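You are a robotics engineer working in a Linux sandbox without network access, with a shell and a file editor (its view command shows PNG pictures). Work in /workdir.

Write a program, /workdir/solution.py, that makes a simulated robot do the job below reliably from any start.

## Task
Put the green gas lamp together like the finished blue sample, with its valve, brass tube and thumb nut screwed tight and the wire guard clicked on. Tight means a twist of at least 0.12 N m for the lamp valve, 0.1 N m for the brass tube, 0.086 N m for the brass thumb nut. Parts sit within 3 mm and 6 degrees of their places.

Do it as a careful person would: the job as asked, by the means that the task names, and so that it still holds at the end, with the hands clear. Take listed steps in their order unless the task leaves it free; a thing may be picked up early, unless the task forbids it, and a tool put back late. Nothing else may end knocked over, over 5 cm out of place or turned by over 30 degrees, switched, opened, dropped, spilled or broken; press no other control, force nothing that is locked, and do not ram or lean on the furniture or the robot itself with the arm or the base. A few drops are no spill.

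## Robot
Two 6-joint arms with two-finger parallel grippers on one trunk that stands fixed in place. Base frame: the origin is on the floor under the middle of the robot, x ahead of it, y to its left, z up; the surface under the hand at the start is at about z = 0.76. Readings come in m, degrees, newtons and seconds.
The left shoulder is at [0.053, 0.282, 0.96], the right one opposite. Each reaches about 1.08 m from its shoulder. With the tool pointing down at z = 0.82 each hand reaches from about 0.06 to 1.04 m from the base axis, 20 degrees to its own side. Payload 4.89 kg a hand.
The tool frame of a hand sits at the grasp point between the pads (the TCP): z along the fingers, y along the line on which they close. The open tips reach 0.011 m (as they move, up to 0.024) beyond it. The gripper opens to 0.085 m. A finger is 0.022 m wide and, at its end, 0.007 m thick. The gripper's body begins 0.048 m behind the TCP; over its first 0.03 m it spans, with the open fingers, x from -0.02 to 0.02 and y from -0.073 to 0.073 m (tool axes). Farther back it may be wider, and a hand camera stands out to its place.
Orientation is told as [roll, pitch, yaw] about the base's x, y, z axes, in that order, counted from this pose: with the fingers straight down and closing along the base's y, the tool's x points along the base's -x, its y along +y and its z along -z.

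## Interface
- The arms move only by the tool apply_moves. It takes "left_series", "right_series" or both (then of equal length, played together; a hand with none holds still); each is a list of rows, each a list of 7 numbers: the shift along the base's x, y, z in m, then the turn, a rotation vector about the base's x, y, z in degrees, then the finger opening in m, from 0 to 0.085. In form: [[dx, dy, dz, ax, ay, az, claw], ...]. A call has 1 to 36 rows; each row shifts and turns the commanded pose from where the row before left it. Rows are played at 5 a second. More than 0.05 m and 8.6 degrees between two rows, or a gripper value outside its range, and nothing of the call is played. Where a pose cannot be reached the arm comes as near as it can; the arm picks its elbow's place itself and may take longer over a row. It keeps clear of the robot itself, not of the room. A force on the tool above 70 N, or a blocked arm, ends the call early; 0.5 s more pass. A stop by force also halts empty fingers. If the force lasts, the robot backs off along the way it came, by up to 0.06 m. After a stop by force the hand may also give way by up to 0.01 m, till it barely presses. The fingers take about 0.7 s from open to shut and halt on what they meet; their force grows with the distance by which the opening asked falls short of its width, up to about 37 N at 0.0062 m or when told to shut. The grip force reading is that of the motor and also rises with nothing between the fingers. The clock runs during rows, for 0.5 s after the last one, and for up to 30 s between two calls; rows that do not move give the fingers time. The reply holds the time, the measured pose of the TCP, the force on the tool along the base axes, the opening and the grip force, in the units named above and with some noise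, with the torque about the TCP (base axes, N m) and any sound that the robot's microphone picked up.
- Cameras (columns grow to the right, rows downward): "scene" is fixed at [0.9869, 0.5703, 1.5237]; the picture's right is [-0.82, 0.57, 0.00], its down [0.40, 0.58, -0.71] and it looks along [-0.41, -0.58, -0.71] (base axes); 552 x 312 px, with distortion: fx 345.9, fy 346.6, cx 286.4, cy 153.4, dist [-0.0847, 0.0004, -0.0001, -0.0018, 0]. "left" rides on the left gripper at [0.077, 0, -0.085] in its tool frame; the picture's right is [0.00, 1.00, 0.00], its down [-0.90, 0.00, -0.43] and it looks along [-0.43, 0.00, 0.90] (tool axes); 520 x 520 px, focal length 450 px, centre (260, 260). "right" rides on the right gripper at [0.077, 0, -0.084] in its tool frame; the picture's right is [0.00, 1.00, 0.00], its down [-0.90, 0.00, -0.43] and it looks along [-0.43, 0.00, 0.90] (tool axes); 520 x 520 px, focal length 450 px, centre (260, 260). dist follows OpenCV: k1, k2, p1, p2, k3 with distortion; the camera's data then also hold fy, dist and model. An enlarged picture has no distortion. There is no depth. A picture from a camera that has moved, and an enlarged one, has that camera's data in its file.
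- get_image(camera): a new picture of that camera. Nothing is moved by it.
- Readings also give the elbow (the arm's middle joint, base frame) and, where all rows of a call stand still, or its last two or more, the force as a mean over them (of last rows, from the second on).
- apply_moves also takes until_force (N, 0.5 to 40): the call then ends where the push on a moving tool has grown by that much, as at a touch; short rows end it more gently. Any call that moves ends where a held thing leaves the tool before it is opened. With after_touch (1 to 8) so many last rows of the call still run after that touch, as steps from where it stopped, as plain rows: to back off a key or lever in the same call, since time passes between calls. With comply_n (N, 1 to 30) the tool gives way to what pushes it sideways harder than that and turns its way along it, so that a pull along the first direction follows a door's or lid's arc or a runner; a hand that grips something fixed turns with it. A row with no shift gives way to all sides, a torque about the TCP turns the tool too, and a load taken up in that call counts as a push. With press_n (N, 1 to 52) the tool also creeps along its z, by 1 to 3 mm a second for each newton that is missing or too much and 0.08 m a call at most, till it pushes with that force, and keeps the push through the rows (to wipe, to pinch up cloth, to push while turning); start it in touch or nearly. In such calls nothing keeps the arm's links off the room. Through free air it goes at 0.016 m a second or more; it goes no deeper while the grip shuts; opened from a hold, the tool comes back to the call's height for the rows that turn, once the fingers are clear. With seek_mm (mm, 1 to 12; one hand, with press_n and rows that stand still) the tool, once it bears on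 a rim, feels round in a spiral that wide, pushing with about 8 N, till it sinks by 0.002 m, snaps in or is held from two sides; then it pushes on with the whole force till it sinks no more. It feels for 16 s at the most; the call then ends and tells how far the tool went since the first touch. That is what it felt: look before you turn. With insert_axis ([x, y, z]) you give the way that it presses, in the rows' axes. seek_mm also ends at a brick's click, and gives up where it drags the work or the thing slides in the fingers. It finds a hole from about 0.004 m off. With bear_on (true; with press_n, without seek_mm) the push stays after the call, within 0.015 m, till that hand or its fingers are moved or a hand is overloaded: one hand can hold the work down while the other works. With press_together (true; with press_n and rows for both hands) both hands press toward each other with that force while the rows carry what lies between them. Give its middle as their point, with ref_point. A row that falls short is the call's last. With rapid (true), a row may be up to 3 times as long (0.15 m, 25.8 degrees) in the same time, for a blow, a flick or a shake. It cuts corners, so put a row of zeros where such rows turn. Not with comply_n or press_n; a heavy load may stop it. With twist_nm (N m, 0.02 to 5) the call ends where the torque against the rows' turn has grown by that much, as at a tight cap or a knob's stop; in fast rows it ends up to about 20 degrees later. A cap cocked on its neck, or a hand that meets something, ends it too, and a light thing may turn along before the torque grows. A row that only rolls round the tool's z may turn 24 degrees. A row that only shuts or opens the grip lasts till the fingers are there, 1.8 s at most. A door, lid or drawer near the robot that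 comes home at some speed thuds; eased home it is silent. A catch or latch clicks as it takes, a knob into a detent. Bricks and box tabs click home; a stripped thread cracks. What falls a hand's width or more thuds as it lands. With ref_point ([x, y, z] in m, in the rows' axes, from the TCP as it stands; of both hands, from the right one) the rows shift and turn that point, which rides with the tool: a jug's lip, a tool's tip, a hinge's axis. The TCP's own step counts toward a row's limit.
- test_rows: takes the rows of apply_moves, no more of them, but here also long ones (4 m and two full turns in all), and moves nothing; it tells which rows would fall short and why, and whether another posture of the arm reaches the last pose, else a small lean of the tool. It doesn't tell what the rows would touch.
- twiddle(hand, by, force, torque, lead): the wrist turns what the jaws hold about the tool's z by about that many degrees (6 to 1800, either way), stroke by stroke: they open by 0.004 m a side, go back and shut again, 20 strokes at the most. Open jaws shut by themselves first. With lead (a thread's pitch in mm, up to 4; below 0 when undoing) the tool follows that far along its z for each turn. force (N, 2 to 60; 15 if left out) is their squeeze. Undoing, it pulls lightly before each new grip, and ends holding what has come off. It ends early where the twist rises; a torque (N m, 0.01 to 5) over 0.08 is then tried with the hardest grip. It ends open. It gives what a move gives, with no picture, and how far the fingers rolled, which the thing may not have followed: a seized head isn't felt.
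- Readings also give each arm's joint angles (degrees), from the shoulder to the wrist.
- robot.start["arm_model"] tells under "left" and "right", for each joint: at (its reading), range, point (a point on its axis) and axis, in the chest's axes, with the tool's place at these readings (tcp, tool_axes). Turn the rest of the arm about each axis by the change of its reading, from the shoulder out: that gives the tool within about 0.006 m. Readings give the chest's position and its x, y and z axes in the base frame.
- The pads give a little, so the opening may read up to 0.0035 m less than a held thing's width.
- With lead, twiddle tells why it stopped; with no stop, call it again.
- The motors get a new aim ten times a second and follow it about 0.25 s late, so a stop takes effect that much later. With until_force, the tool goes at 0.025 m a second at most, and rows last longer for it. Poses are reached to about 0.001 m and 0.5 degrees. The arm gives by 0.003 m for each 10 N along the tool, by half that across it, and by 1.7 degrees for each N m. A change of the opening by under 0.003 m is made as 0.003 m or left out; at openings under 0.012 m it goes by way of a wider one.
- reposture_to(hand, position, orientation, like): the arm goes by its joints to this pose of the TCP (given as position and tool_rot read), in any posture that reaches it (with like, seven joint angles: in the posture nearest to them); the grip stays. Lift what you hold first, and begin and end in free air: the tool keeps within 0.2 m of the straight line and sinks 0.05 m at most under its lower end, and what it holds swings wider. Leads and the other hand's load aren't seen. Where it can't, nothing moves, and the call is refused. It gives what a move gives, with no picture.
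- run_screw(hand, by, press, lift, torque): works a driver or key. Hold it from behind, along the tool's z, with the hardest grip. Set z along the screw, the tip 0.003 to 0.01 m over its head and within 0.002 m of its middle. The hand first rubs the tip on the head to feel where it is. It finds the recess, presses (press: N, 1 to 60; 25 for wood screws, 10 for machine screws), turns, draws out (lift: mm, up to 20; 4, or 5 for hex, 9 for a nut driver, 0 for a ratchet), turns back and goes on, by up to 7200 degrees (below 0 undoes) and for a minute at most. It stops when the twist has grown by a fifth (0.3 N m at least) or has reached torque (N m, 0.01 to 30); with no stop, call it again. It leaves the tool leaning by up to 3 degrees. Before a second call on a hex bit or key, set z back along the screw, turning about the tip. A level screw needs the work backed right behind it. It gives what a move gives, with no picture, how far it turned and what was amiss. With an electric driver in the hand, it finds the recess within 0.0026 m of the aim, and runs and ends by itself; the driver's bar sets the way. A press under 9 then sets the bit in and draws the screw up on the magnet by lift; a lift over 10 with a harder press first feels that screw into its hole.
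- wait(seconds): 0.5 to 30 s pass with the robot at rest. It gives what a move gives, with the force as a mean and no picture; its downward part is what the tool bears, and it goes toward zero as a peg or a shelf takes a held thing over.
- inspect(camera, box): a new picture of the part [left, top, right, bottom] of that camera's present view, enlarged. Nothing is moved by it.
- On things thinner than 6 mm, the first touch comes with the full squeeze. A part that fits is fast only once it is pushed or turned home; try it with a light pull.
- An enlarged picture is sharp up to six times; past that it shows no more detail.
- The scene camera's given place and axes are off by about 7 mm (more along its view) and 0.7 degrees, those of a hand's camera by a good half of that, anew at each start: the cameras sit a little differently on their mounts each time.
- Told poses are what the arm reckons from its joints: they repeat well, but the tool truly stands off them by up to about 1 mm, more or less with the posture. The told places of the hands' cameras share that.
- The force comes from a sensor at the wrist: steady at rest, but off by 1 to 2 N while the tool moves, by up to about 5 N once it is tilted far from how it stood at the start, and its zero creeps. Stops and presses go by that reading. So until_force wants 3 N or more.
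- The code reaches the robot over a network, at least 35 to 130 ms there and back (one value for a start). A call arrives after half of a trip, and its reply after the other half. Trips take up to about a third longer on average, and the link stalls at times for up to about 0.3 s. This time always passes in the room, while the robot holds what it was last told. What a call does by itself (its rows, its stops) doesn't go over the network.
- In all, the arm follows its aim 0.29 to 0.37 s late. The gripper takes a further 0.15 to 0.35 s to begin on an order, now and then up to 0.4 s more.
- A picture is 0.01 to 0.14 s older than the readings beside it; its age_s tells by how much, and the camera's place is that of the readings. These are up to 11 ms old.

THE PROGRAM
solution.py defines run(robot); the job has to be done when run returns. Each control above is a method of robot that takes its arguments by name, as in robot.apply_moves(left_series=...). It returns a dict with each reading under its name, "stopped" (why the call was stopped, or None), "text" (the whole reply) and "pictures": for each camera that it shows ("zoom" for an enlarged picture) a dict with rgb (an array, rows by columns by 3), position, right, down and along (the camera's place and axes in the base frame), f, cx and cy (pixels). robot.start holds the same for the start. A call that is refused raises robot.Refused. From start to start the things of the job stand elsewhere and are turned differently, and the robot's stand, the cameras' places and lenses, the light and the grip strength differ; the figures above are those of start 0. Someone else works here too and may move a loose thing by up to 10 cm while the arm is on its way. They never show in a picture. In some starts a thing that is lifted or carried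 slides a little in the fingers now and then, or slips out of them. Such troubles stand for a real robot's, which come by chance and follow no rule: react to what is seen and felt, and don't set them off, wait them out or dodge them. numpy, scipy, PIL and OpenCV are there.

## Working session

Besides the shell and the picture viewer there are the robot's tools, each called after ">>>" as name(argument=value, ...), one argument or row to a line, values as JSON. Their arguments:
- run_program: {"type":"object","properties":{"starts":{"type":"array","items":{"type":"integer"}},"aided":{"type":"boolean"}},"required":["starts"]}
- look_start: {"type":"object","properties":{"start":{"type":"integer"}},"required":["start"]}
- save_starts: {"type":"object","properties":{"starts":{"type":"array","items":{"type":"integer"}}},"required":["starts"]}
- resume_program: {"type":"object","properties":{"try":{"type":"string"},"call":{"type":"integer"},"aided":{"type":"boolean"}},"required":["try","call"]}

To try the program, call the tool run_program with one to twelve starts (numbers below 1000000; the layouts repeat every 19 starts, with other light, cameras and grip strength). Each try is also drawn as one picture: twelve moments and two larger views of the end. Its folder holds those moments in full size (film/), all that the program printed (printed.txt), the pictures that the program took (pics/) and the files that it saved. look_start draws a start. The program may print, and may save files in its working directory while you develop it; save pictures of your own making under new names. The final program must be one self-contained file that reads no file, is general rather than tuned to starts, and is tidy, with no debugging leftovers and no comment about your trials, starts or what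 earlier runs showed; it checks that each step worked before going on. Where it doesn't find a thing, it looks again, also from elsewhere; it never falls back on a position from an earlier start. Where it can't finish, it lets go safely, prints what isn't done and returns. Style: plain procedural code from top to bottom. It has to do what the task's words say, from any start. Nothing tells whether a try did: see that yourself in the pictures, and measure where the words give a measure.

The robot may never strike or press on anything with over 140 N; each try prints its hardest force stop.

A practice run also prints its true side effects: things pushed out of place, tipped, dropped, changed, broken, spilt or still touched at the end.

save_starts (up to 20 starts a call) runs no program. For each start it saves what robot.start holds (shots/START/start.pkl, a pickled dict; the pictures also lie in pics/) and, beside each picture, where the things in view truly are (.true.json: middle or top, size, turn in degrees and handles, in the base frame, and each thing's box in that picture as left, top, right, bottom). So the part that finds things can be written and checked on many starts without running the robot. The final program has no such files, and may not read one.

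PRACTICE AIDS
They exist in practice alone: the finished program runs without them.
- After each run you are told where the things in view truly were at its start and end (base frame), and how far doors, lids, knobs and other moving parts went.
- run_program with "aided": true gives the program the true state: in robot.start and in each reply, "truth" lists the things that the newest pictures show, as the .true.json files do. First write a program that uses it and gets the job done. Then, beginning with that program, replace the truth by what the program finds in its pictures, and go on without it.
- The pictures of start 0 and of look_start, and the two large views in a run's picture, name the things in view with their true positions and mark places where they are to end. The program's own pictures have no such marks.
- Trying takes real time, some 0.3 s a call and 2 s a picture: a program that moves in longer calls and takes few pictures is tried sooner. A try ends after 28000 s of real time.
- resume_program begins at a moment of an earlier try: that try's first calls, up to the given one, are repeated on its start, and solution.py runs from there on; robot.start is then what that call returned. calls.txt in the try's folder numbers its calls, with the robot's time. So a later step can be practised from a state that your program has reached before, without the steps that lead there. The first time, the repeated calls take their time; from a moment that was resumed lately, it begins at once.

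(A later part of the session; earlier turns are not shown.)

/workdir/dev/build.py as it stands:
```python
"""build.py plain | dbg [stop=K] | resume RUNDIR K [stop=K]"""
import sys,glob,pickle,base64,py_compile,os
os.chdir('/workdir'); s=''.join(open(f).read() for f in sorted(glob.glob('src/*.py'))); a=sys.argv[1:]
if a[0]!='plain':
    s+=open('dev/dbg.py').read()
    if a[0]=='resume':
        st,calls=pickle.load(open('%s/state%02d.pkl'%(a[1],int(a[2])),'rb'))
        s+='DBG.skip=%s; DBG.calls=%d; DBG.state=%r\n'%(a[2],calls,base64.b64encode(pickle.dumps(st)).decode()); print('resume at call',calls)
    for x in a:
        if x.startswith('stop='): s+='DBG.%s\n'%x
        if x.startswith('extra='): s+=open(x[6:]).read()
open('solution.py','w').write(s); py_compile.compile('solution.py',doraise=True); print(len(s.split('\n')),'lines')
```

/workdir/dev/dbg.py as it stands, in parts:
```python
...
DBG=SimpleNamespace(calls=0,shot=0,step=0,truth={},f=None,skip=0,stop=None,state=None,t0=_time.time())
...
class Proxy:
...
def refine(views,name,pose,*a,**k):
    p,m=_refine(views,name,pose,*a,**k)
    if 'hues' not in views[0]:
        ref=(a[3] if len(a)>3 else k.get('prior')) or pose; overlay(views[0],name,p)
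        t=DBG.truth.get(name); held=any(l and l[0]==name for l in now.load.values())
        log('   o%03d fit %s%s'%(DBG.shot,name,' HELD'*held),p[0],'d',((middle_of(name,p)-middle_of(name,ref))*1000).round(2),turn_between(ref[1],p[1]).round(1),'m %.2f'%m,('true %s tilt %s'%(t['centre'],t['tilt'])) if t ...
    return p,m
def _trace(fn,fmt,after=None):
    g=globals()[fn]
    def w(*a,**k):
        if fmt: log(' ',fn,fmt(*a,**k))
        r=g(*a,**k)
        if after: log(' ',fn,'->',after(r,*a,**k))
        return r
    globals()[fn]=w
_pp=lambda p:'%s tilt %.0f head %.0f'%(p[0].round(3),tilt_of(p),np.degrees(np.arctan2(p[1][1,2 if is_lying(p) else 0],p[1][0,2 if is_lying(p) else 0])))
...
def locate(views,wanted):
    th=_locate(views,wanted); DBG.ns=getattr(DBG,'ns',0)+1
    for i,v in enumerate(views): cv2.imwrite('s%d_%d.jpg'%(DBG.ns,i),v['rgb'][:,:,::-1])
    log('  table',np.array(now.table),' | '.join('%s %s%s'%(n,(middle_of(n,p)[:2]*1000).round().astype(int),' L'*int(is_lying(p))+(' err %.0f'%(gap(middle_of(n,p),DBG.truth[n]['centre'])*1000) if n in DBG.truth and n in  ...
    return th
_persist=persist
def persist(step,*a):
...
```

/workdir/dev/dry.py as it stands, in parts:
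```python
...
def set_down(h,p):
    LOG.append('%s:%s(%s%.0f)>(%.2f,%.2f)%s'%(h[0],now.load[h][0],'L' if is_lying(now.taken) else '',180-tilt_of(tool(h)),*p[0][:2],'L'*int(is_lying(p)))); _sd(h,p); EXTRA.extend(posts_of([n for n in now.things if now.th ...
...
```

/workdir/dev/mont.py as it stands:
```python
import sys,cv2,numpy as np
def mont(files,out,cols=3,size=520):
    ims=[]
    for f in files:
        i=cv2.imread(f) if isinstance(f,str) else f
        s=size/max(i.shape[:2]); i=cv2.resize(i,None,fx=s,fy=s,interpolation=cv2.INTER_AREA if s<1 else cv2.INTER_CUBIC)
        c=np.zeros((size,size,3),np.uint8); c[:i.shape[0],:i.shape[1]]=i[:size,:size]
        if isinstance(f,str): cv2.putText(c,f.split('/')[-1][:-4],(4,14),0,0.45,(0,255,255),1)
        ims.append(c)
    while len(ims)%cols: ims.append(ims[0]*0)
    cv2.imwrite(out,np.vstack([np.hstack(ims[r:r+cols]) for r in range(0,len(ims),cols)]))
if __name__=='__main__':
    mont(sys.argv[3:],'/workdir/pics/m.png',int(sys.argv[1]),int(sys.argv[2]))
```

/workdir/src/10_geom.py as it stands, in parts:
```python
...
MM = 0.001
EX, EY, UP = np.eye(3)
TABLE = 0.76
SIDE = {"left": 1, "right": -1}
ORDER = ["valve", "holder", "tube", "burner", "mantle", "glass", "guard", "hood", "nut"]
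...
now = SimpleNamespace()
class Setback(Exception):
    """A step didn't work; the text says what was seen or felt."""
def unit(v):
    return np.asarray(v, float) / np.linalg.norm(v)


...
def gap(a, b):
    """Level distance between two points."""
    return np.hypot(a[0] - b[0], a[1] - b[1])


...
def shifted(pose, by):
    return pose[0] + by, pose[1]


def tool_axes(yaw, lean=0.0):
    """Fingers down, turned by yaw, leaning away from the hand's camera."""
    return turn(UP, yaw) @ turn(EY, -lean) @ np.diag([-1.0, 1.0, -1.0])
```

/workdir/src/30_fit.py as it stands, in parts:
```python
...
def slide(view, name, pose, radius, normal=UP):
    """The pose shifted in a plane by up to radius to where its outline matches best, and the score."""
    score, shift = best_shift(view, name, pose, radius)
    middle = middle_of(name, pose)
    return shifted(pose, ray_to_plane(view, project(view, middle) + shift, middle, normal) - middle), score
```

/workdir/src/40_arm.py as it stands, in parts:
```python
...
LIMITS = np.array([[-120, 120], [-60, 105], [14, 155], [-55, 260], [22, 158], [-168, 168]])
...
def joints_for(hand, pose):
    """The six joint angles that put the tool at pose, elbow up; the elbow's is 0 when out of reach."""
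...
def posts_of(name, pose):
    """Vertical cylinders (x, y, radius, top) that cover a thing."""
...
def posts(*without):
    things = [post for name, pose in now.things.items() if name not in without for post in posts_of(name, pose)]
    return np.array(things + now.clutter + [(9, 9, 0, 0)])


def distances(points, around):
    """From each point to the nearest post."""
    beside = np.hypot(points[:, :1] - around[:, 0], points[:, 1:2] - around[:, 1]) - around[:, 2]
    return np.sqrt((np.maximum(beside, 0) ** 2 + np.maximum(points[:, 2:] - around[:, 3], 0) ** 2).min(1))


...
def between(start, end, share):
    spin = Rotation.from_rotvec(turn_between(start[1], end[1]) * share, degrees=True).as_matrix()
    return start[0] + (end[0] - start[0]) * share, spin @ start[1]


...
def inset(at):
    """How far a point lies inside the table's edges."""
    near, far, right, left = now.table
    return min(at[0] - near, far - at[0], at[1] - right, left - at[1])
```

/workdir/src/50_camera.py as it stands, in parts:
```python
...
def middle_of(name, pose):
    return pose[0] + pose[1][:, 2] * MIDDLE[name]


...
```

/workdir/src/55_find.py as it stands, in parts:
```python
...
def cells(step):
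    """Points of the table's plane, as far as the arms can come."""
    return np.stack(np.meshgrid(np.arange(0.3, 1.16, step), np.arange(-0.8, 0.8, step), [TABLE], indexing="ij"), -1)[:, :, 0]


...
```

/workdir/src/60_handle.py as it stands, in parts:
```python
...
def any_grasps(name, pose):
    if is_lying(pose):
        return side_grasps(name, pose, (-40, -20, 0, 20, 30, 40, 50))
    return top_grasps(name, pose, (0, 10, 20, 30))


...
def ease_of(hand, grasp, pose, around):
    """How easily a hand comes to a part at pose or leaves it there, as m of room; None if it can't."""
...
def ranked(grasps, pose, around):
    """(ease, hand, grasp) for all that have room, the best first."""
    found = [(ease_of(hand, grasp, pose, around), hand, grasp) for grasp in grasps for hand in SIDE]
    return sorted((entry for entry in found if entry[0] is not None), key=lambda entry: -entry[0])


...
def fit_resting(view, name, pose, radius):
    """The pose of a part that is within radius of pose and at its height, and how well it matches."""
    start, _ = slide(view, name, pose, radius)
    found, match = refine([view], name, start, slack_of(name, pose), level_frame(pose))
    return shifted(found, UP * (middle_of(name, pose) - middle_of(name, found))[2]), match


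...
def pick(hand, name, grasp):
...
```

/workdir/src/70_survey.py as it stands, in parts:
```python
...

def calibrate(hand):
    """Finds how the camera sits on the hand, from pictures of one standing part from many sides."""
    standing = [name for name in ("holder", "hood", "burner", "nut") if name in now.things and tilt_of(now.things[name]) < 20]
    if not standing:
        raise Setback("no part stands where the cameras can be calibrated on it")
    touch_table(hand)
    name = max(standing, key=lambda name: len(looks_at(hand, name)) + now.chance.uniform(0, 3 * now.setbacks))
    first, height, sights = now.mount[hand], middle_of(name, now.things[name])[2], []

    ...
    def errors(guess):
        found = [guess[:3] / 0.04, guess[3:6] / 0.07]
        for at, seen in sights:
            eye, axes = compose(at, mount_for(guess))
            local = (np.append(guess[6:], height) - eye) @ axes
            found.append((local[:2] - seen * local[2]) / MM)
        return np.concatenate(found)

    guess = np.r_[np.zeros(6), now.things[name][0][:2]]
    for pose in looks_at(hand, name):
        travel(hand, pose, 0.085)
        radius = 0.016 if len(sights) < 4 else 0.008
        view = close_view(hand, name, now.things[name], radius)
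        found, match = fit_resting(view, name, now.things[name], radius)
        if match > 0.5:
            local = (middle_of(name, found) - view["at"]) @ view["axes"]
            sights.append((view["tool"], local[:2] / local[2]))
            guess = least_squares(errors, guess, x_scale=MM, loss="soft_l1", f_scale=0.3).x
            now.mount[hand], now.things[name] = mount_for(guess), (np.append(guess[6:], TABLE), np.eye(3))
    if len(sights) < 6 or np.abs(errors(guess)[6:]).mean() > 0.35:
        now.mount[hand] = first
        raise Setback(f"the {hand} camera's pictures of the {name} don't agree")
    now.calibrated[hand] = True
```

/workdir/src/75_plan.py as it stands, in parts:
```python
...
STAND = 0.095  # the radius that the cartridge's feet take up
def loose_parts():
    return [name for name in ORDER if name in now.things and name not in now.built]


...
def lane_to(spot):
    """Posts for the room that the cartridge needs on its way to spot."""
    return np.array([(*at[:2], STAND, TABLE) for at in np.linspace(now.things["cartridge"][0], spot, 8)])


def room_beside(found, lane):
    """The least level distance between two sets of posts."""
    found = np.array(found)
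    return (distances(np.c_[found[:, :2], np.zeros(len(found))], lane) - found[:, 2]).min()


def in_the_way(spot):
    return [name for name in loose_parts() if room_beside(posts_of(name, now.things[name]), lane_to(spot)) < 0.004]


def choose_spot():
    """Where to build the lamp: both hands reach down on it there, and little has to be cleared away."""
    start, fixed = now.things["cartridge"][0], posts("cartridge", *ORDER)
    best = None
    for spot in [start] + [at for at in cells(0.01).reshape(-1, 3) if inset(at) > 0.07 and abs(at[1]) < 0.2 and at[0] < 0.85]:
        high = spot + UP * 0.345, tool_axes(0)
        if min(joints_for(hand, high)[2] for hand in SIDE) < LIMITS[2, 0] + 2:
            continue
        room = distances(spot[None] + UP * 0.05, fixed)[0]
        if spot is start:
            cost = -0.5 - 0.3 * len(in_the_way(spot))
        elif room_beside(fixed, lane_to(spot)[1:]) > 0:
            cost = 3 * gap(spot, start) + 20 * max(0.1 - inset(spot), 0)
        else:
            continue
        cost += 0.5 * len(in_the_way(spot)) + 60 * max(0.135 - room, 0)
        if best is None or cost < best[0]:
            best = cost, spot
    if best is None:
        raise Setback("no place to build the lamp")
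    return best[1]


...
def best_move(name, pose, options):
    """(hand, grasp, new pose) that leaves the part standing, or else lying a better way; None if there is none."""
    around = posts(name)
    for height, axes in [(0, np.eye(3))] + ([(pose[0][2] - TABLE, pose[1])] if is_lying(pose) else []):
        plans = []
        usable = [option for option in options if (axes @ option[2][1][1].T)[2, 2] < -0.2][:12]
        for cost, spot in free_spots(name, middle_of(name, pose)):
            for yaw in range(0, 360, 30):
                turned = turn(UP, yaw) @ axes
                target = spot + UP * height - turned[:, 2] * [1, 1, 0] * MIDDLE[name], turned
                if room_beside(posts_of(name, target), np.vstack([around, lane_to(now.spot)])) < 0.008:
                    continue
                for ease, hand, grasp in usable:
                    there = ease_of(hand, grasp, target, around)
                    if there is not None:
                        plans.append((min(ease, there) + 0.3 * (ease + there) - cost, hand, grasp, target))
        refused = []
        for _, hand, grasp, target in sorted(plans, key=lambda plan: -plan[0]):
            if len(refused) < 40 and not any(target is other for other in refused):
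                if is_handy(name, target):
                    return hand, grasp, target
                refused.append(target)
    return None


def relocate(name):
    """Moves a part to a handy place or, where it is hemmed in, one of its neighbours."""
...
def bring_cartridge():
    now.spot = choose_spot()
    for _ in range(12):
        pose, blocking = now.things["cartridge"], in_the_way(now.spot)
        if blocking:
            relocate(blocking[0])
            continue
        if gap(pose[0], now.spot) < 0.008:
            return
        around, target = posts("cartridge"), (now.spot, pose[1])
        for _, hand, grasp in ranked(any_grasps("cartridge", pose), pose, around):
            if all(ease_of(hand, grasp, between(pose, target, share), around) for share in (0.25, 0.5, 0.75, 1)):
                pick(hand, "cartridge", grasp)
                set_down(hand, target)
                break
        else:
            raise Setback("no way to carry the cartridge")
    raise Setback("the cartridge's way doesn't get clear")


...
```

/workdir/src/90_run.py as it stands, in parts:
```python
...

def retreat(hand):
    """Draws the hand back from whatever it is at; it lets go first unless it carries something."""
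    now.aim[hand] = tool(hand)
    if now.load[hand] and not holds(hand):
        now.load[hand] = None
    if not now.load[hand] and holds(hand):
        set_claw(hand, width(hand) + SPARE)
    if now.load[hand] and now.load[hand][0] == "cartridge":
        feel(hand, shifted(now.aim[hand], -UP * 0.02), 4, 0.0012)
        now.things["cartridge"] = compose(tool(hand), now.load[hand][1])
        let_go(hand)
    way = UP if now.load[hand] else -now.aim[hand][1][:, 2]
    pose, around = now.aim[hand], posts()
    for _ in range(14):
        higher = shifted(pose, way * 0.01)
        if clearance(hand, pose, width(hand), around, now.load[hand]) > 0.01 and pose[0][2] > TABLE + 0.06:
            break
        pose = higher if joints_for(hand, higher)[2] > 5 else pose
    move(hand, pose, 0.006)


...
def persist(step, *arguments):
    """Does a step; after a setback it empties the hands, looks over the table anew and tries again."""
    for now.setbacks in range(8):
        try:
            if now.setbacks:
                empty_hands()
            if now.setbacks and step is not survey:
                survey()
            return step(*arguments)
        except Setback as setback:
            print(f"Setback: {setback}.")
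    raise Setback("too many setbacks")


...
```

```bash
cd /workdir; python3 - <<'E'
s=open('src/75_plan.py').read()
s=s.replace('''    return np.array([(*at[:2], STAND, TABLE) for at in np.linspace(now.things["cartridge"][0], spot, 8)])
''','''    start, axes = now.things["cartridge"]
    low = np.array([post for post in posts_of("cartridge", (start, axes)) if post[3] < TABLE + 0.03])
    steps = np.linspace(0, spot - start, int(gap(spot, start) / 0.012) + 1)[1:]
    return np.vstack([low + [*step[:2], 0, 0] for step in steps] + [(*spot[:2], STAND, TABLE)])
''')
s=s.replace('''    return [name for name in loose_parts() if room_beside(posts_of(name, now.things[name]), lane_to(spot)) < 0.004]
''','''    lane = lane_to(spot)
    return [name for name in loose_parts() if room_beside(posts_of(name, now.things[name]), lane) < 0.005]
''')
a=s.index('    start, fixed = now.things'); b=s.index('    if best is None:')
s=s[:a]+'''    start, fixed = now.things["cartridge"][0], posts("cartridge", *ORDER)
    fixed, best = fixed[(fixed[:, 3] > TABLE + 0.015) | (fixed[:, 0] > 2)], None
    for spot in [start] + [at for at in cells(0.01).reshape(-1, 3) if inset(at) > 0.07 and abs(at[1]) < 0.2 and at[0] < 0.85]:
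        if min(joints_for(hand, (spot + UP * 0.35, tool_axes(0)))[2] for hand in SIDE) < LIMITS[2, 0] + 2:
            continue
        cost = 0.5 * len(in_the_way(spot)) + 60 * max(0.135 - distances(spot[None] + UP * 0.05, fixed)[0], 0)
        if spot is not start:
            cost += 1 + 3 * gap(spot, start) + 20 * max(0.1 - inset(spot), 0) + 300 * max(0.008 - room_beside(fixed, lane_to(spot)), 0)
        if best is None or cost < best[0]:
            best = cost, spot
'''+s[b:]
s=s.replace('''    now.spot = choose_spot()
    for _ in range(12):
        pose, blocking = now.things["cartridge"], in_the_way(now.spot)
        if blocking:
            relocate(blocking[0])
            continue
        if gap(pose[0], now.spot) < 0.008:
            return
        around, target = posts("cartridge"), (now.spot, pose[1])
        for _, hand, grasp in ranked(any_grasps("cartridge", pose), pose, around):
            if all(ease_of(hand, grasp, between(pose, target, share), around) for share in (0.25, 0.5, 0.75, 1)):
                pick(hand, "cartridge", grasp)
                set_down(hand, target)
                break
        else:
            raise Setback("no way to carry the cartridge")
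    raise Setback("the cartridge's way doesn't get clear")
''','''    now.spot = choose_spot()
    for _ in range(10):
        if in_the_way(now.spot):
            relocate(in_the_way(now.spot)[0])
    if in_the_way(now.spot):
        raise Setback("the cartridge's way doesn't get clear")
    pose, around = now.things["cartridge"], posts("cartridge")
    if gap(pose[0], now.spot) == 0:
        return
    target = now.spot, pose[1]
    for _, hand, grasp in ranked(any_grasps("cartridge", pose), pose, around):
        if all(ease_of(hand, grasp, between(pose, target, share), around) for share in (0.25, 0.5, 0.75, 1)):
            pick(hand, "cartridge", grasp)
            set_down(hand, target)
            now.spot = now.things["cartridge"][0]
            return
    raise Setback("no way to carry the cartridge")
''')
s=s.replace('''    around = posts(name)
    for height, axes in''','''    around = posts(name)
    barred = np.vstack([around, lane_to(now.spot)])
    for height, axes in''').replace("np.vstack([around, lane_to(now.spot)])) < 0.008","barred) < 0.008")
open('src/75_plan.py','w').write(s)
E
time python3 dev/dry.py 'runs/007_start*' 2>&1 | cut -c1-900
```

```text
_start20 9s rows 1559 r:tube(L30)>(0.69,0.16) r:mantle(0)>(0.71,-0.35) l:nut(0)>(0.87,0.15) r:cartridge(20)>(0.73,-0.05) | | r:valve(L20)>(0.78,-0.40)L r:valve(L30)>(0.72,-0.48) l:holder(10)>(0.90,0.25) l:guard(L38)>(0.75,0.33)
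_start21 6s rows 1400 r:valve(L40)>(0.75,-0.18) l:holder(0)>(0.72,0.33) r:cartridge(10)>(0.76,0.00) | | r:tube(L40)>(0.72,-0.30) r:mantle(30)>(0.87,-0.14) l:guard(L37)>(0.71,0.25)
_start25 6s rows 1371 r:mantle(0)>(0.71,-0.24) r:cartridge(10)>(0.75,-0.02) | | r:valve(L30)>(0.75,-0.33) r:tube(L0)>(0.82,-0.19)L r:tube(L30)>(0.71,-0.33) l:guard(L27)>(0.78,0.27)
_start27 6s rows 1293 r:cartridge(0)>(0.75,-0.02) | | r:valve(L40)>(0.71,-0.23) r:tube(L30)>(0.72,-0.27) l:guard(L36)>(0.78,0.21) l:hood(20)>(0.89,0.16)
_start28 7s rows 1464 l:guard(L38)>(0.66,0.16) l:cartridge(10)>(0.76,0.00) | | r:valve(L0)>(0.75,-0.40)L r:valve(L30)>(0.66,-0.44) r:tube(L30)>(0.72,-0.21) l:burner(20)>(0.72,-0.21)
_start31 5s rows 1292 r:cartridge(0)>(0.72,-0.03) | | r:valve(L0)>(0.69,-0.31)L r:valve(L20)>(0.74,-0.45) r:tube(L40)>(0.66,-0.24) l:guard(L37)>(0.68,0.27)
_start33 6s rows 1235 | | r:valve(L30)>(0.66,-0.38) l:holder(10)>(0.84,0.28) r:tube(L40)>(0.65,-0.20) l:guard(L47)>(0.69,0.31)
_start37 5s rows 1603 r:valve(L40)>(0.75,-0.44) r:tube(L20)>(0.74,-0.21) l:glass(0)>(0.75,0.18) r:guard(L8)>(0.84,-0.55)L r:cartridge(10)>(0.76,0.00) | | r:guard(L38)>(0.80,-0.50) l:hood(20)>(0.89,0.16)
real	2m47.572s
user	3m15.194s
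sys	0m0.246s
```

```bash
cd /workdir; python3 dev/build.py dbg
```

```text
1615 lines
```

>>> run_program(
  starts=[21],
  aided=true,
)

```text
start 21: the program ran to its end; ended at 992 s after 383 calls; force stops 0; side effects: none; picture: runs/023_start21/film.png
truly, at the start (base frame, m): green gas cartridge middle [0.87, -0.021, 0.811], turned -98.0 degrees; glass holder middle [0.708, 0.082, 0.767], turned 38.0 degrees; clay burner middle [0.773, -0.367, 0.77], turned -55.0 degrees; gas mantle middle [0.944, -0.142, 0.776], turned 34.0 degrees; lamp glass middle [0.688, 0.224, 0.799], turned 80.0 degrees; green lamp hood middle [0.867, 0.151, 0.771], turned -69.0 degrees; lamp valve middle [0.739, -0.07, 0.774], turned -27.0 degrees; brass tube middle [0.73, -0.296, 0.768], turned -161.0 degrees; wire guard middle [0.848, 0.302, 0.786], turned 63.0 degrees; brass thumb nut middle [0.675, -0.108, 0.766], turned 170.0 degrees
truly, at the end (base frame, m): green gas cartridge middle [0.87, -0.021, 0.811], turned -98.0 degrees; glass holder middle [0.708, 0.082, 0.767], turned 38.0 degrees; clay burner middle [0.773, -0.367, 0.77], turned -55.0 degrees; gas mantle middle [0.944, -0.142, 0.776], turned 34.0 degrees; lamp glass middle [0.688, 0.224, 0.799], turned 80.0 degrees; green lamp hood middle [0.867, 0.151, 0.771], turned -69.0 degrees; lamp valve middle [0.739, -0.07, 0.774], turned -27.0 degrees; brass tube middle [0.73, -0.296, 0.768], turned -161.0 degrees; wire guard middle [0.848, 0.302, 0.786], turned 63.0 degrees; brass thumb nut middle [0.675, -0.108, 0.766], turned 170.0 degrees
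truly, parts that move: dial turns from 0 (shut) to 355 (open) degrees: 0 at the start, 0 to 0 on the way, 0 at the end
Setback: the right camera's pictures of the holder don't agree.
Setback: the right camera's pictures of the holder don't agree.
Setback: the left camera's pictures of the holder don't agree.
Setback: the left camera's pictures of the nut don't agree.
Setback: the left camera's pictures of the nut don't agree.
Setback: the left camera's pictures of the hood don't agree.
Setback: the left camera's pictures of the holder don't agree.
Setback: the left camera's pictures of the nut don't agree.
Setback: the left camera's pictures of the hood don't agree.
Setback: the left camera's pictures of the nut don't agree.
Giving up: too many setbacks.
Not done: valve, holder, tube, burner, mantle, glass, guard, hood, nut.
```

```bash
cd /workdir; head -90 runs/023_start21/log.txt | cut -c1-250; tail -1 runs/023_start21/log.txt
```

```text
[  0    0.0] STEP 1 survey () real 0
[ 10   21.1]   table [ 0.635  1.155 -0.65   0.395] sample [ 890 -291] | cartridge [852 -25] | hood [865 147] err 4 | valve [733 -70] L err 6 | holder [707  76] err 6 | mantle [ 938 -150] err 10 | tube [ 728 -301] L err 5 | nut [ 675 -112] err 4 | gua
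[ 10   21.1] STEP 2 w ('right',) real 34
[ 12   42.9]      apply_moves r {'until_force': 3.5} [0.7396, -0.1598, 0.7841] yaw 0.3 F [-0.4, -0.4, 1.1] T [0.07, 0.0, -0.01] w 0.0199 stopped in row 23 (right hand): TOUCH; the commanded pose no
[ 12   48.0]     feel True left [-0.4  0.2 19.8]
[ 14   49.3]      apply_moves r {'until_force': 3.5} [0.7393, -0.1597, 0.7842] yaw 0.3 F [0.1, -0.6, 0.8] T [0.1, -0.02, 0.01] w 0.0199 stopped in row 13 (right hand): TOUCH; the commanded pose no
[ 14   52.5]     feel True left [-0.21  0.18  4.  ]
[ 15   54.2]   touch_table -> right rise -0.10
[ 17   57.6]    o001 fit holder [0.707  0.0778 0.7593] d [ 0.55 -0.07 -0.58] [-0. -0.  0.] m 0.38 true [0.708, 0.082, 0.767] tilt 0
[ 19   60.5]    o002 fit holder [0.707  0.0778 0.7594] d [ 0.62 -0.1  -0.5 ] [-0. -0. -0.] m 0.41 true [0.708, 0.082, 0.767] tilt 0
[ 21   65.0]    o003 fit holder [0.7112 0.0796 0.7589] d [ 0.28  0.42 -0.99] [-0.  0.  0.] m 0.39 true [0.708, 0.082, 0.767] tilt 0
[ 23   67.9]    o004 fit holder [0.7118 0.08   0.7592] d [ 0.09  0.46 -0.74] [ 0.  0. -0.] m 0.37 true [0.708, 0.082, 0.767] tilt 0
[ 25   72.7]    o005 fit holder [0.7066 0.0783 0.7596] d [ 0.12 -0.36 -0.25] [-0.  0.  0.] m 0.37 true [0.708, 0.082, 0.767] tilt 0
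[ 27   75.4]    o006 fit holder [0.7061 0.0779 0.7593] d [ 0.7   0.05 -0.58] [ 0. -0.  0.] m 0.33 true [0.708, 0.082, 0.767] tilt 0
[ 29   78.3]    o007 fit holder [0.7084 0.0777 0.7597] d [-0.15 -0.11 -0.23] [-0.  0.  0.] m 0.39 true [0.708, 0.082, 0.767] tilt 0
[ 31   81.2]    o008 fit holder [0.707  0.0761 0.7594] d [ 0.58 -0.12 -0.48] [-0.  0.  0.] m 0.40 true [0.708, 0.082, 0.767] tilt 0
[ 33   85.9]    o009 fit holder [0.7047 0.0826 0.7591] d [ 0.23 -0.37 -0.83] [0. 0. 0.] m 0.40 true [0.708, 0.082, 0.767] tilt 0
[ 35   88.8]    o010 fit holder [0.705  0.0829 0.7589] d [ 0.53 -0.69 -1.02] [ 0. -0. -0.] m 0.43 true [0.708, 0.082, 0.767] tilt 0
[ 35   88.8] PRINT Setback: the right camera's pictures of the holder don't agree.
[ 35   88.8]   empty_hands 
[ 45  110.7]   table [ 0.635  1.155 -0.65   0.395] sample [ 891 -291] | cartridge [853 -25] | hood [865 147] err 4 | valve [733 -71] L err 6 | mantle [ 938 -150] err 10 | holder [707  76] err 6 | tube [ 728 -301] L err 5 | nut [ 675 -112] err 4 | gua
[ 48  136.4]      apply_moves r {'until_force': 3.5} [0.7403, -0.1592, 0.7839] yaw 0.0 F [0.1, -0.7, 0.9] T [0.11, 0.05, 0.01] w 0.0199 stopped in row 22 (right hand): TOUCH; the commanded pose no
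[ 48  141.4]     feel True left [ 0.3  0.8 19.7]
[ 50  142.8]      apply_moves r {'until_force': 3.5} [0.7403, -0.1591, 0.784] yaw 0.0 F [-0.2, -0.5, 1.0] T [0.08, -0.02, 0.01] w 0.0199 stopped in row 11 (right hand): TOUCH; the commanded pose no
[ 50  145.5]     feel True left [0.   0.15 4.05]
[ 51  147.2]   touch_table -> right rise -0.30
[ 53  150.5]    o011 fit holder [0.7071 0.0777 0.7585] d [ 0.56 -0.19 -1.35] [-0.  0. -0.] m 0.40 true [0.708, 0.082, 0.767] tilt 0
[ 55  153.6]    o012 fit holder [0.7071 0.0778 0.7594] d [ 0.62 -0.11 -0.49] [-0. -0. -0.] m 0.40 true [0.708, 0.082, 0.767] tilt 0
[ 57  158.2]    o013 fit holder [0.7124 0.0795 0.7595] d [-0.28 -0.34 -0.4 ] [ 0. -0. -0.] m 0.39 true [0.708, 0.082, 0.767] tilt 0
[ 59  161.3]    o014 fit holder [0.7125 0.0795 0.7598] d [-0.1   0.01 -0.04] [ 0. -0.  0.] m 0.38 true [0.708, 0.082, 0.767] tilt 0
[ 61  166.0]    o015 fit holder [0.7071 0.0797 0.7595] d [ 0.54  0.27 -0.4 ] [ 0.  0. -0.] m 0.41 true [0.708, 0.082, 0.767] tilt 0
[ 63  168.7]    o016 fit holder [0.7061 0.0779 0.7593] d [ 0.64 -0.01 -0.62] [ 0. -0. -0.] m 0.35 true [0.708, 0.082, 0.767] tilt 0
[ 65  171.6]    o017 fit holder [0.7085 0.0777 0.7597] d [-0.19 -0.12 -0.13] [-0. -0.  0.] m 0.38 true [0.708, 0.082, 0.767] tilt 0
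[ 67  174.5]    o018 fit holder [0.7075 0.0763 0.76  ] d [ 0.15 -0.02  0.09] [-0. -0.  0.] m 0.41 true [0.708, 0.082, 0.767] tilt 0
[ 69  179.3]    o019 fit holder [0.7048 0.0828 0.7595] d [ 0.14 -0.2  -0.33] [0. 0. 0.] m 0.42 true [0.708, 0.082, 0.767] tilt 0
[ 71  182.4]    o020 fit holder [0.7049 0.0828 0.7588] d [ 0.38 -0.76 -1.03] [ 0. -0.  0.] m 0.43 true [0.708, 0.082, 0.767] tilt 0
[ 71  182.4] PRINT Setback: the right camera's pictures of the holder don't agree.
[ 71  182.4]   empty_hands 
[ 81  205.2]   table [ 0.635  1.155 -0.57   0.395] sample [ 892 -294] | cartridge [852 -25] | hood [865 148] err 4 | valve [733 -70] L err 6 | holder [707  77] err 6 | mantle [ 943 -151] err 9 | tube [ 730 -301] L err 5 | nut [ 674 -111] err 3 | guar
[ 84  232.5]      apply_moves r {'until_force': 3.5} [0.7405, -0.1599, 0.7839] yaw -0.1 F [-0.9, -0.8, 1.1] T [0.11, -0.11, 0.0] w 0.0199 stopped in row 22 (right hand): TOUCH; the commanded pose no
[ 84  237.5]     feel True left [ 0.5  0.1 19.9]
[ 86  238.8]      apply_moves r {'until_force': 3.5} [0.7405, -0.1598, 0.7839] yaw -0.1 F [-0.1, 0.2, 1.1] T [-0.02, 0.0, 0.01] w 0.0203 stopped in row 11 (right hand): TOUCH; the commanded pose no
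[ 86  241.5]     feel True left [0.06 0.06 3.9 ]
[ 87  243.2]   touch_table -> right rise -0.40
[ 89  246.4]    o021 fit nut [ 0.674  -0.1118  0.7597] d [-0.13 -0.08 -0.35] [-0. -0. -0.] m 0.77 true [0.675, -0.108, 0.766] tilt 0
[ 91  249.5]    o022 fit nut [ 0.6734 -0.1118  0.7597] d [ 0.28 -0.01 -0.27] [ 0. -0.  0.] m 0.62 true [0.675, -0.108, 0.766] tilt 0
[ 93  254.0]    o023 fit nut [ 0.6788 -0.1104  0.7596] d [ 0.22  0.48 -0.38] [-0.  0.  0.] m 0.69 true [0.675, -0.108, 0.766] tilt 0
[ 95  256.9]    o024 fit nut [ 0.6754 -0.1082  0.7598] d [-0.13 -0.15 -0.18] [-0.  0. -0.] m 0.78 true [0.675, -0.108, 0.766] tilt 0
[ 97  261.6]    o025 fit nut [ 0.6751 -0.107   0.7596] d [-0.01 -0.   -0.39] [0. 0. 0.] m 0.75 true [0.675, -0.108, 0.766] tilt 0
[ 99  264.3]    o026 fit nut [ 0.6748 -0.1077  0.7603] d [-0.25  0.02  0.31] [-0.  0.  0.] m 0.91 true [0.675, -0.108, 0.766] tilt 0
[101  267.1]    o027 fit nut [ 0.6746 -0.1079  0.7604] d [-0.15  0.01  0.4 ] [-0.  0. -0.] m 0.75 true [0.675, -0.108, 0.766] tilt 0
[103  270.0]    o028 fit nut [ 0.6749 -0.108   0.7602] d [-0.13 -0.13  0.17] [-0.  0.  0.] m 0.92 true [0.675, -0.108, 0.766] tilt 0
[105  274.7]    o029 fit nut [ 0.6754 -0.1078  0.7602] d [ 0.05 -0.06  0.23] [0. 0. 0.] m 0.86 true [0.675, -0.108, 0.766] tilt 0
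[107  277.8]    o030 fit nut [ 0.6755 -0.1073  0.7603] d [-0.12 -0.02  0.28] [0. 0. 0.] m 0.82 true [0.675, -0.108, 0.766] tilt 0
[107  277.8]   calibrate -> right [ 76.47   3.4  -89.37] [-20.11 -20.    88.34]
[107  277.8] STEP 3 w ('left',) real 269
[110  288.3]      apply_moves l {'until_force': 3.5} [0.7599, 0.1603, 0.7844] yaw -0.2 F [-0.3, 0.6, 0.7] T [-0.08, 0.03, 0.03] w 0.0199 stopped in row 23 (left hand): TOUCH; the commanded pose now
[110  293.6]     feel True left [-0.1  0.3 20.1]
[112  294.9]      apply_moves l {'until_force': 3.5} [0.76, 0.1603, 0.7845] yaw -0.2 F [0.7, 0.5, 0.9] T [-0.07, 0.08, 0.0] w 0.0199 stopped in row 11 (left hand): TOUCH; the commanded pose now
[112  297.7]     feel True left [ 0.14 -0.08  4.15]
[113  299.4]   touch_table -> left rise 0.20
[115  302.6]    o031 fit holder [0.7062 0.0789 0.7599] d [-0.12  0.02 -0.02] [-0.  0. -0.] m 0.35 true [0.708, 0.082, 0.767] tilt 0
[117  305.7]    o032 fit holder [0.7077 0.0804 0.7604] d [-0.27 -0.03  0.52] [-0.  0.  0.] m 0.27 true [0.708, 0.082, 0.767] tilt 0
[119  310.2]    o033 fit holder [0.7102 0.0814 0.7607] d [-0.32 -0.82  0.77] [ 0. -0. -0.] m 0.25 true [0.708, 0.082, 0.767] tilt 0
[121  313.4]    o034 fit holder [0.7106 0.0791 0.7601] d [-0.13 -0.    0.2 ] [-0.  0.  0.] m 0.41 true [0.708, 0.082, 0.767] tilt 0
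[123  318.1]    o035 fit holder [0.7069 0.0782 0.7601] d [-0.23  0.11  0.16] [ 0.  0. -0.] m 0.36 true [0.708, 0.082, 0.767] tilt 0
[125  320.8]    o036 fit holder [0.7084 0.0798 0.7603] d [-0.56  0.16  0.35] [0. 0. 0.] m 0.36 true [0.708, 0.082, 0.767] tilt 0
[127  323.7]    o037 fit holder [0.7052 0.0794 0.7603] d [ 0.08 -0.    0.37] [-0.  0. -0.] m 0.26 true [0.708, 0.082, 0.767] tilt 0
[129  326.7]    o038 fit holder [0.7072 0.0806 0.7608] d [-0.68 -0.54  0.87] [-0.  0. -0.] m 0.34 true [0.708, 0.082, 0.767] tilt 0
[131  331.4]    o039 fit holder [0.7058 0.0841 0.7601] d [ 0.02 -0.16  0.22] [ 0.  0. -0.] m 0.32 true [0.708, 0.082, 0.767] tilt 0
[133  334.3]    o040 fit holder [0.7067 0.0832 0.7598] d [ 0.   -0.18 -0.08] [ 0. -0.  0.] m 0.23 true [0.708, 0.082, 0.767] tilt 0
[133  334.3] PRINT Setback: the left camera's pictures of the holder don't agree.
[133  334.3]   empty_hands 
[143  356.1]   table [ 0.635  1.155 -0.655  0.395] sample [ 895 -290] | cartridge [852 -24] | hood [865 148] err 4 | valve [735 -66] L err 6 | mantle [ 943 -150] err 8 | holder [708  82] err 0 | nut [ 676 -108] err 1 | tube [ 731 -296] L err 1 | guar
[146  382.5]      apply_moves l {'until_force': 3.5} [0.7598, 0.1598, 0.7845] yaw -0.1 F [0.5, 0.6, 1.0] T [-0.1, 0.13, 0.02] w 0.0199 stopped in row 23 (left hand): TOUCH; the commanded pose now
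[146  387.8]     feel True left [-0.2 -0.2 20. ]
[148  389.1]      apply_moves l {'until_force': 3.5} [0.7601, 0.1596, 0.7844] yaw -0.1 F [0.5, 1.2, 0.4] T [-0.17, 0.06, 0.01] w 0.0199 stopped in row 13 (left hand): TOUCH; the commanded pose now
[148  392.3]     feel True left [ 0.28 -0.09  3.9 ]
[149  394.0]   touch_table -> left rise 0.10
[151  398.2]    o041 fit nut [ 0.6736 -0.1108  0.7602] d [-0.38  0.24  0.22] [-0.  0.  0.] m 0.45 true [0.675, -0.108, 0.766] tilt 0
[153  401.3]    o042 fit nut [ 0.676  -0.1104  0.7601] d [-0.45 -0.13  0.08] [-0.  0. -0.] m 0.34 true [0.675, -0.108, 0.766] tilt 0
[155  405.8]    o043 fit nut [ 0.6779 -0.1081  0.7602] d [-0.05 -0.61  0.25] [-0.  0.  0.] m 0.37 true [0.675, -0.108, 0.766] tilt 0
[157  408.7]    o044 fit nut [ 0.6781 -0.11    0.7602] d [-0.17 -0.01  0.19] [-0.  0.  0.] m 0.47 true [0.675, -0.108, 0.766] tilt 0
[159  413.4]    o045 fit nut [ 0.6744 -0.112   0.7601] d [-0.39  0.35  0.07] [0. 0. 0.] m 0.45 true [0.675, -0.108, 0.766] tilt 0
[161  416.1]    o046 fit nut [ 0.6764 -0.11    0.7601] d [-0.02  0.2   0.15] [ 0.  0. -0.] m 0.46 true [0.675, -0.108, 0.766] tilt 0
[163  419.0]    o047 fit nut [ 0.6725 -0.11    0.7601] d [-0.34  0.05  0.07] [-0. -0.  0.] m 0.39 true [0.675, -0.108, 0.766] tilt 0
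[165  421.9]    o048 fit nut [ 0.6748 -0.1088  0.7601] d [ 0.02 -0.08  0.15] [-0.  0. -0.] m 0.45 true [0.675, -0.108, 0.766] tilt 0
[167  426.6]    o049 fit nut [ 0.6727 -0.106   0.7601] d [-0.18 -0.03  0.14] [ 0. -0. -0.] m 0.43 true [0.675, -0.108, 0.766] tilt 0
[169  429.6]    o050 fit nut [ 0.6734 -0.1081  0.7601] d [0.16 0.21 0.14] [0. 0. 0.] m 0.41 true [0.675, -0.108, 0.766] tilt 0
[169  429.6] PRINT Setback: the left camera's pictures of the nut don't agree.
[383  992.1] END real 947
```

```bash
cd /workdir; python3 dev/mont.py 4 490 runs/023_start21/o00{1,2}_* runs/023_start21/o02{1,8}_* runs/023_start21/o03{1,2}_* runs/023_start21/o04{1,2}_*
```

```text
(no output)
```

View /workdir/pics/m.png

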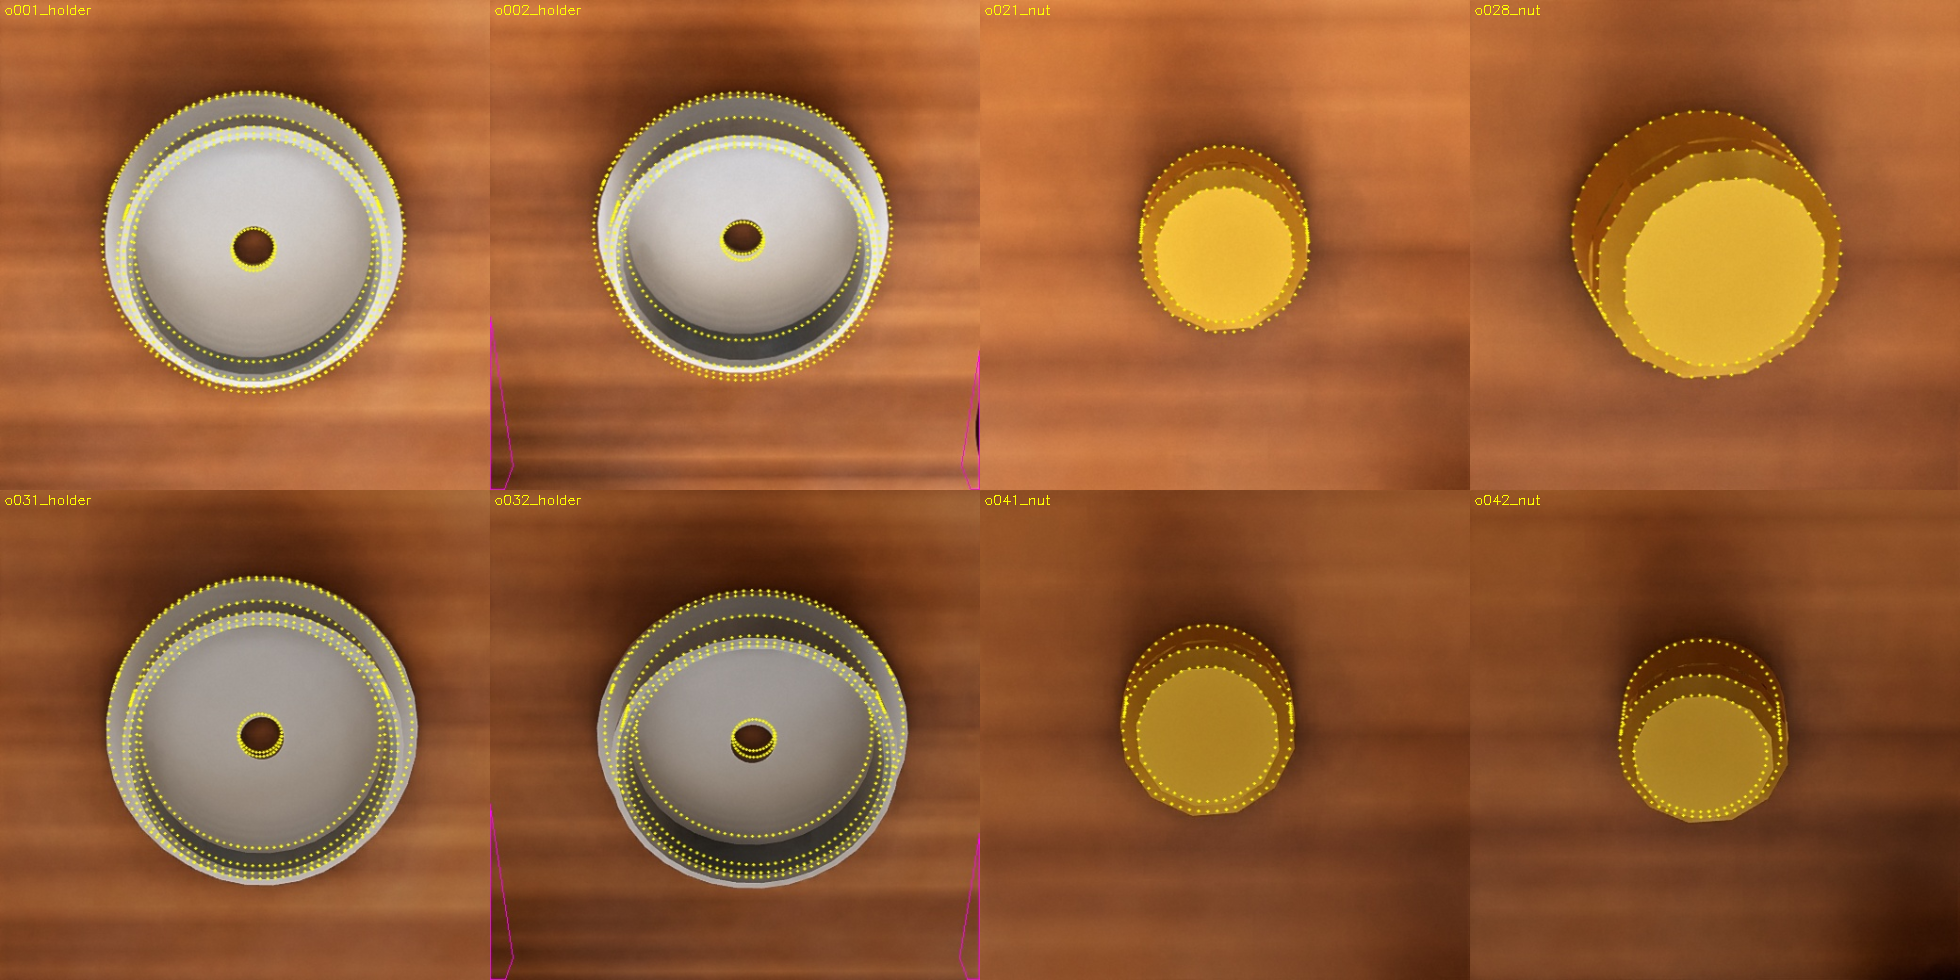

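```bash
cd /workdir; python3 - <<'E'
s=open('src/70_survey.py').read()
s=s.replace('''def calibrate(hand):''','''def sighting(view, name, pose, radius):
    """The part's middle in the camera's own axes, with its distance taken from its size; None if it doesn't match."""
    ray = unit(middle_of(name, pose) - view["at"])
    starts = [slide(view, name, shifted(pose, ray * depth), radius, ray) for depth in np.linspace(-0.6, 0.6, 7) * radius]
    start = max(starts, key=lambda entry: entry[1])[0]
    found, match = refine([view], name, start, (3, 3, 6, 0, 0, 0), view["axes"], (1.5, 1.5, 1, 1, 0.6, 0.4, 0.3, 0.3))
    return (middle_of(name, found) - view["at"]) @ view["axes"] if match > 0.5 else None


def calibrate(hand):''')
s=s.replace('''            found.append((local[:2] - seen * local[2]) / MM)
''','''            found.append(np.append(local[:2] - seen[:2] * local[2] / seen[2], 0.04 * (local[2] - seen[2])) / MM)
''')
s=s.replace('''        found, match = fit_resting(view, name, now.things[name], radius)
        if match > 0.5:
            local = (middle_of(name, found) - view["at"]) @ view["axes"]
            sights.append((view["tool"], local[:2] / local[2]))
''','''        seen = sighting(view, name, now.things[name], radius)
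        if seen is not None:
            sights.append((view["tool"], seen))
''').replace("[6:]).mean() > 0.35","[6:]).mean() > 0.3")
open('src/70_survey.py','w').write(s)
s=open('dev/dbg.py').read()
s=s.replace("_persist=persist","""_lsq=least_squares
def least_squares(f,x,**k):
    r=_lsq(f,x,**k); DBG.res=r.fun[6:].reshape(-1,3)/[1,1,.04]; DBG.x=r.x; return r
_trace('calibrate',None,lambda r,h:'shift %s rot %s res %s depth %s'%((DBG.x[:3]*1000).round(1),np.degrees(DBG.x[3:6]).round(2),np.abs(DBG.res[:,:2]).mean(0).round(2),DBG.res[:,2].round(1)))
_persist=persist""")
s=s.replace("    globals()[fn]=w","    w.__name__=fn; globals()[fn]=w")
s=s.replace("cv2.imwrite('s%d_%d.jpg'%(DBG.ns,i),v['rgb'][:,:,::-1])","cv2.imwrite('s%d_%d.jpg'%(DBG.ns,i),v['rgb'][:,:,::-1])\n    pickle.dump(([{k:v[k] for k in ('at','axes','f','centre','rgb','tool','opening')}|dict(fingers=v['fingers']>0) for v in views],wanted,list(now.built),dict(DBG.truth)),open('survey%d.pkl'%DBG.ns,'wb'))")
s=s.replace("for now.setbacks","for now.setbacks")
open('dev/dbg.py','w').write(s)
s=open('src/90_run.py').read()
s=s.replace("for now.setbacks in range(8):","for now.setbacks in range(TRIES):").replace("def retreat","TRIES = 6\n\n\ndef retreat",1).replace("the job\n\nTRIES","the job\n\nTRIES")
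open('src/90_run.py','w').write(s)
E
echo "TRIES=2" > dev/few.py; python3 dev/build.py dbg stop=6 extra=dev/few.py
```

```text
1633 lines
```

>>> run_program(
  starts=[21,22,23],
  aided=true,
)

```text
start 21: the program ran to its end; ended at 347 s after 129 calls; force stops 0; side effects: none; picture: runs/024_start21/film.png
truly, at the start (base frame, m): green gas cartridge middle [0.87, -0.021, 0.811], turned -98.0 degrees; glass holder middle [0.708, 0.082, 0.767], turned 38.0 degrees; clay burner middle [0.773, -0.367, 0.77], turned -55.0 degrees; gas mantle middle [0.944, -0.142, 0.776], turned 34.0 degrees; lamp glass middle [0.688, 0.224, 0.799], turned 80.0 degrees; green lamp hood middle [0.867, 0.151, 0.771], turned -69.0 degrees; lamp valve middle [0.739, -0.07, 0.774], turned -27.0 degrees; brass tube middle [0.73, -0.296, 0.768], turned -161.0 degrees; wire guard middle [0.848, 0.302, 0.786], turned 63.0 degrees; brass thumb nut middle [0.675, -0.108, 0.766], turned 170.0 degrees
truly, at the end (base frame, m): green gas cartridge middle [0.775, -0.001, 0.811], turned -98.0 degrees; glass holder middle [0.72, 0.34, 0.767], turned 69.0 degrees; clay burner middle [0.773, -0.367, 0.77], turned -55.0 degrees; gas mantle middle [0.944, -0.142, 0.776], turned 34.0 degrees; lamp glass middle [0.688, 0.224, 0.799], turned 80.0 degrees; green lamp hood middle [0.867, 0.151, 0.771], turned -69.0 degrees; lamp valve middle [0.756, -0.185, 0.781], turned 90.0 degrees; brass tube middle [0.73, -0.296, 0.768], turned -161.0 degrees; wire guard middle [0.848, 0.302, 0.786], turned 63.0 degrees; brass thumb nut middle [0.675, -0.108, 0.766], turned 170.0 degrees
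truly, parts that move: dial turns from 0 (shut) to 355 (open) degrees: 0 at the start, 0 to 0 on the way, 0 at the end
Setback: the right hand was stopped: stopped in row 9 (right hand): the held thing left the tool; the commanded pose is now the measured one.
Giving up: debug stop.
Not done: valve, holder, tube, burner, mantle, glass, guard, hood, nut.

start 22: the program ran to its end; ended at 290 s after 86 calls; force stops 0; side effects: none; picture: runs/024_start22/film.png
truly, at the start (base frame, m): green gas cartridge middle [0.792, -0.06, 0.811], turned 159.0 degrees; glass holder middle [0.67, 0.163, 0.767], turned -29.0 degrees; clay burner middle [0.755, -0.237, 0.77], turned 39.0 degrees; gas mantle middle [0.637, -0.162, 0.776], turned 150.0 degrees; lamp glass middle [0.765, 0.173, 0.799], turned 0.0 degrees; green lamp hood middle [0.895, 0.137, 0.771], turned -110.0 degrees; lamp valve middle [0.694, -0.397, 0.774], turned -97.0 degrees; brass tube middle [0.661, -0.262, 0.768], turned 119.0 degrees; wire guard middle [0.755, 0.291, 0.786], turned -119.0 degrees; brass thumb nut middle [0.624, -0.084, 0.766], turned 154.0 degrees; finished blue gas lamp middle [0.86, -0.29, 0.887], turned -90.0 degrees
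truly, at the end (base frame, m): green gas cartridge middle [0.77, 0.018, 0.811], turned 169.0 degrees; glass holder middle [0.67, 0.163, 0.767], turned -29.0 degrees; clay burner middle [0.755, -0.237, 0.77], turned 39.0 degrees; gas mantle middle [0.637, -0.162, 0.776], turned 150.0 degrees; lamp glass middle [0.765, 0.173, 0.799], turned 0.0 degrees; green lamp hood middle [0.895, 0.137, 0.771], turned -110.0 degrees; lamp valve middle [0.694, -0.397, 0.774], turned -97.0 degrees; brass tube middle [0.661, -0.262, 0.768], turned 119.0 degrees; wire guard middle [0.755, 0.291, 0.786], turned -119.0 degrees; brass thumb nut middle [0.624, -0.084, 0.766], turned 154.0 degrees
truly, parts that move: dial turns from 0 (shut) to 355 (open) degrees: 0 at the start, 0 to 0 on the way, 0 at the end
Setback: the left camera's pictures of the holder don't agree.
Setback: the fingers didn't touch the table.
Giving up: too many setbacks.
Not done: valve, holder, tube, burner, mantle, glass, guard, hood, nut.

start 23: the program ran to its end; ended at 455 s after 127 calls; force stops 0; side effects: none; picture: runs/024_start23/film.png
truly, at the start (base frame, m): green gas cartridge middle [0.848, -0.075, 0.811], turned 101.0 degrees; glass holder middle [0.659, 0.084, 0.767], turned 94.0 degrees; clay burner middle [0.693, -0.16, 0.77], turned 87.0 degrees; gas mantle middle [0.74, -0.314, 0.776], turned -141.0 degrees; lamp glass middle [0.702, 0.268, 0.799], turned 66.0 degrees; green lamp hood middle [0.814, 0.12, 0.771], turned -19.0 degrees; lamp valve middle [0.691, -0.248, 0.774], turned 45.0 degrees; brass tube middle [0.679, -0.332, 0.768], turned -101.0 degrees; wire guard middle [0.816, 0.257, 0.786], turned -38.0 degrees; brass thumb nut middle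 [0.676, -0.408, 0.766], turned -43.0 degrees; finished blue gas lamp middle [0.86, -0.29, 0.887], turned -90.0 degrees
truly, at the end (base frame, m): green gas cartridge middle [0.848, -0.075, 0.811], turned 101.0 degrees; glass holder middle [0.659, 0.084, 0.767], turned 94.0 degrees; clay burner middle [0.693, -0.16, 0.77], turned 87.0 degrees; gas mantle middle [0.74, -0.314, 0.776], turned -141.0 degrees; lamp glass middle [0.702, 0.268, 0.799], turned 66.0 degrees; green lamp hood middle [0.814, 0.12, 0.771], turned -19.0 degrees; lamp valve middle [0.691, -0.248, 0.774], turned 45.0 degrees; brass tube middle [0.679, -0.332, 0.768], turned -101.0 degrees; wire guard middle [0.816, 0.257, 0.786], turned -38.0 degrees; brass thumb nut middle [0.676, -0.408, 0.766], turned -43.0 degrees
truly, parts that move: dial turns from 0 (shut) to 355 (open) degrees: 0 at the start, 0 to 0 on the way, 0 at the end
Setback: not found: guard.
Setback: not found: guard.
Giving up: too many setbacks.
Not done: valve, holder, tube, burner, mantle, glass, guard, hood, nut.
```

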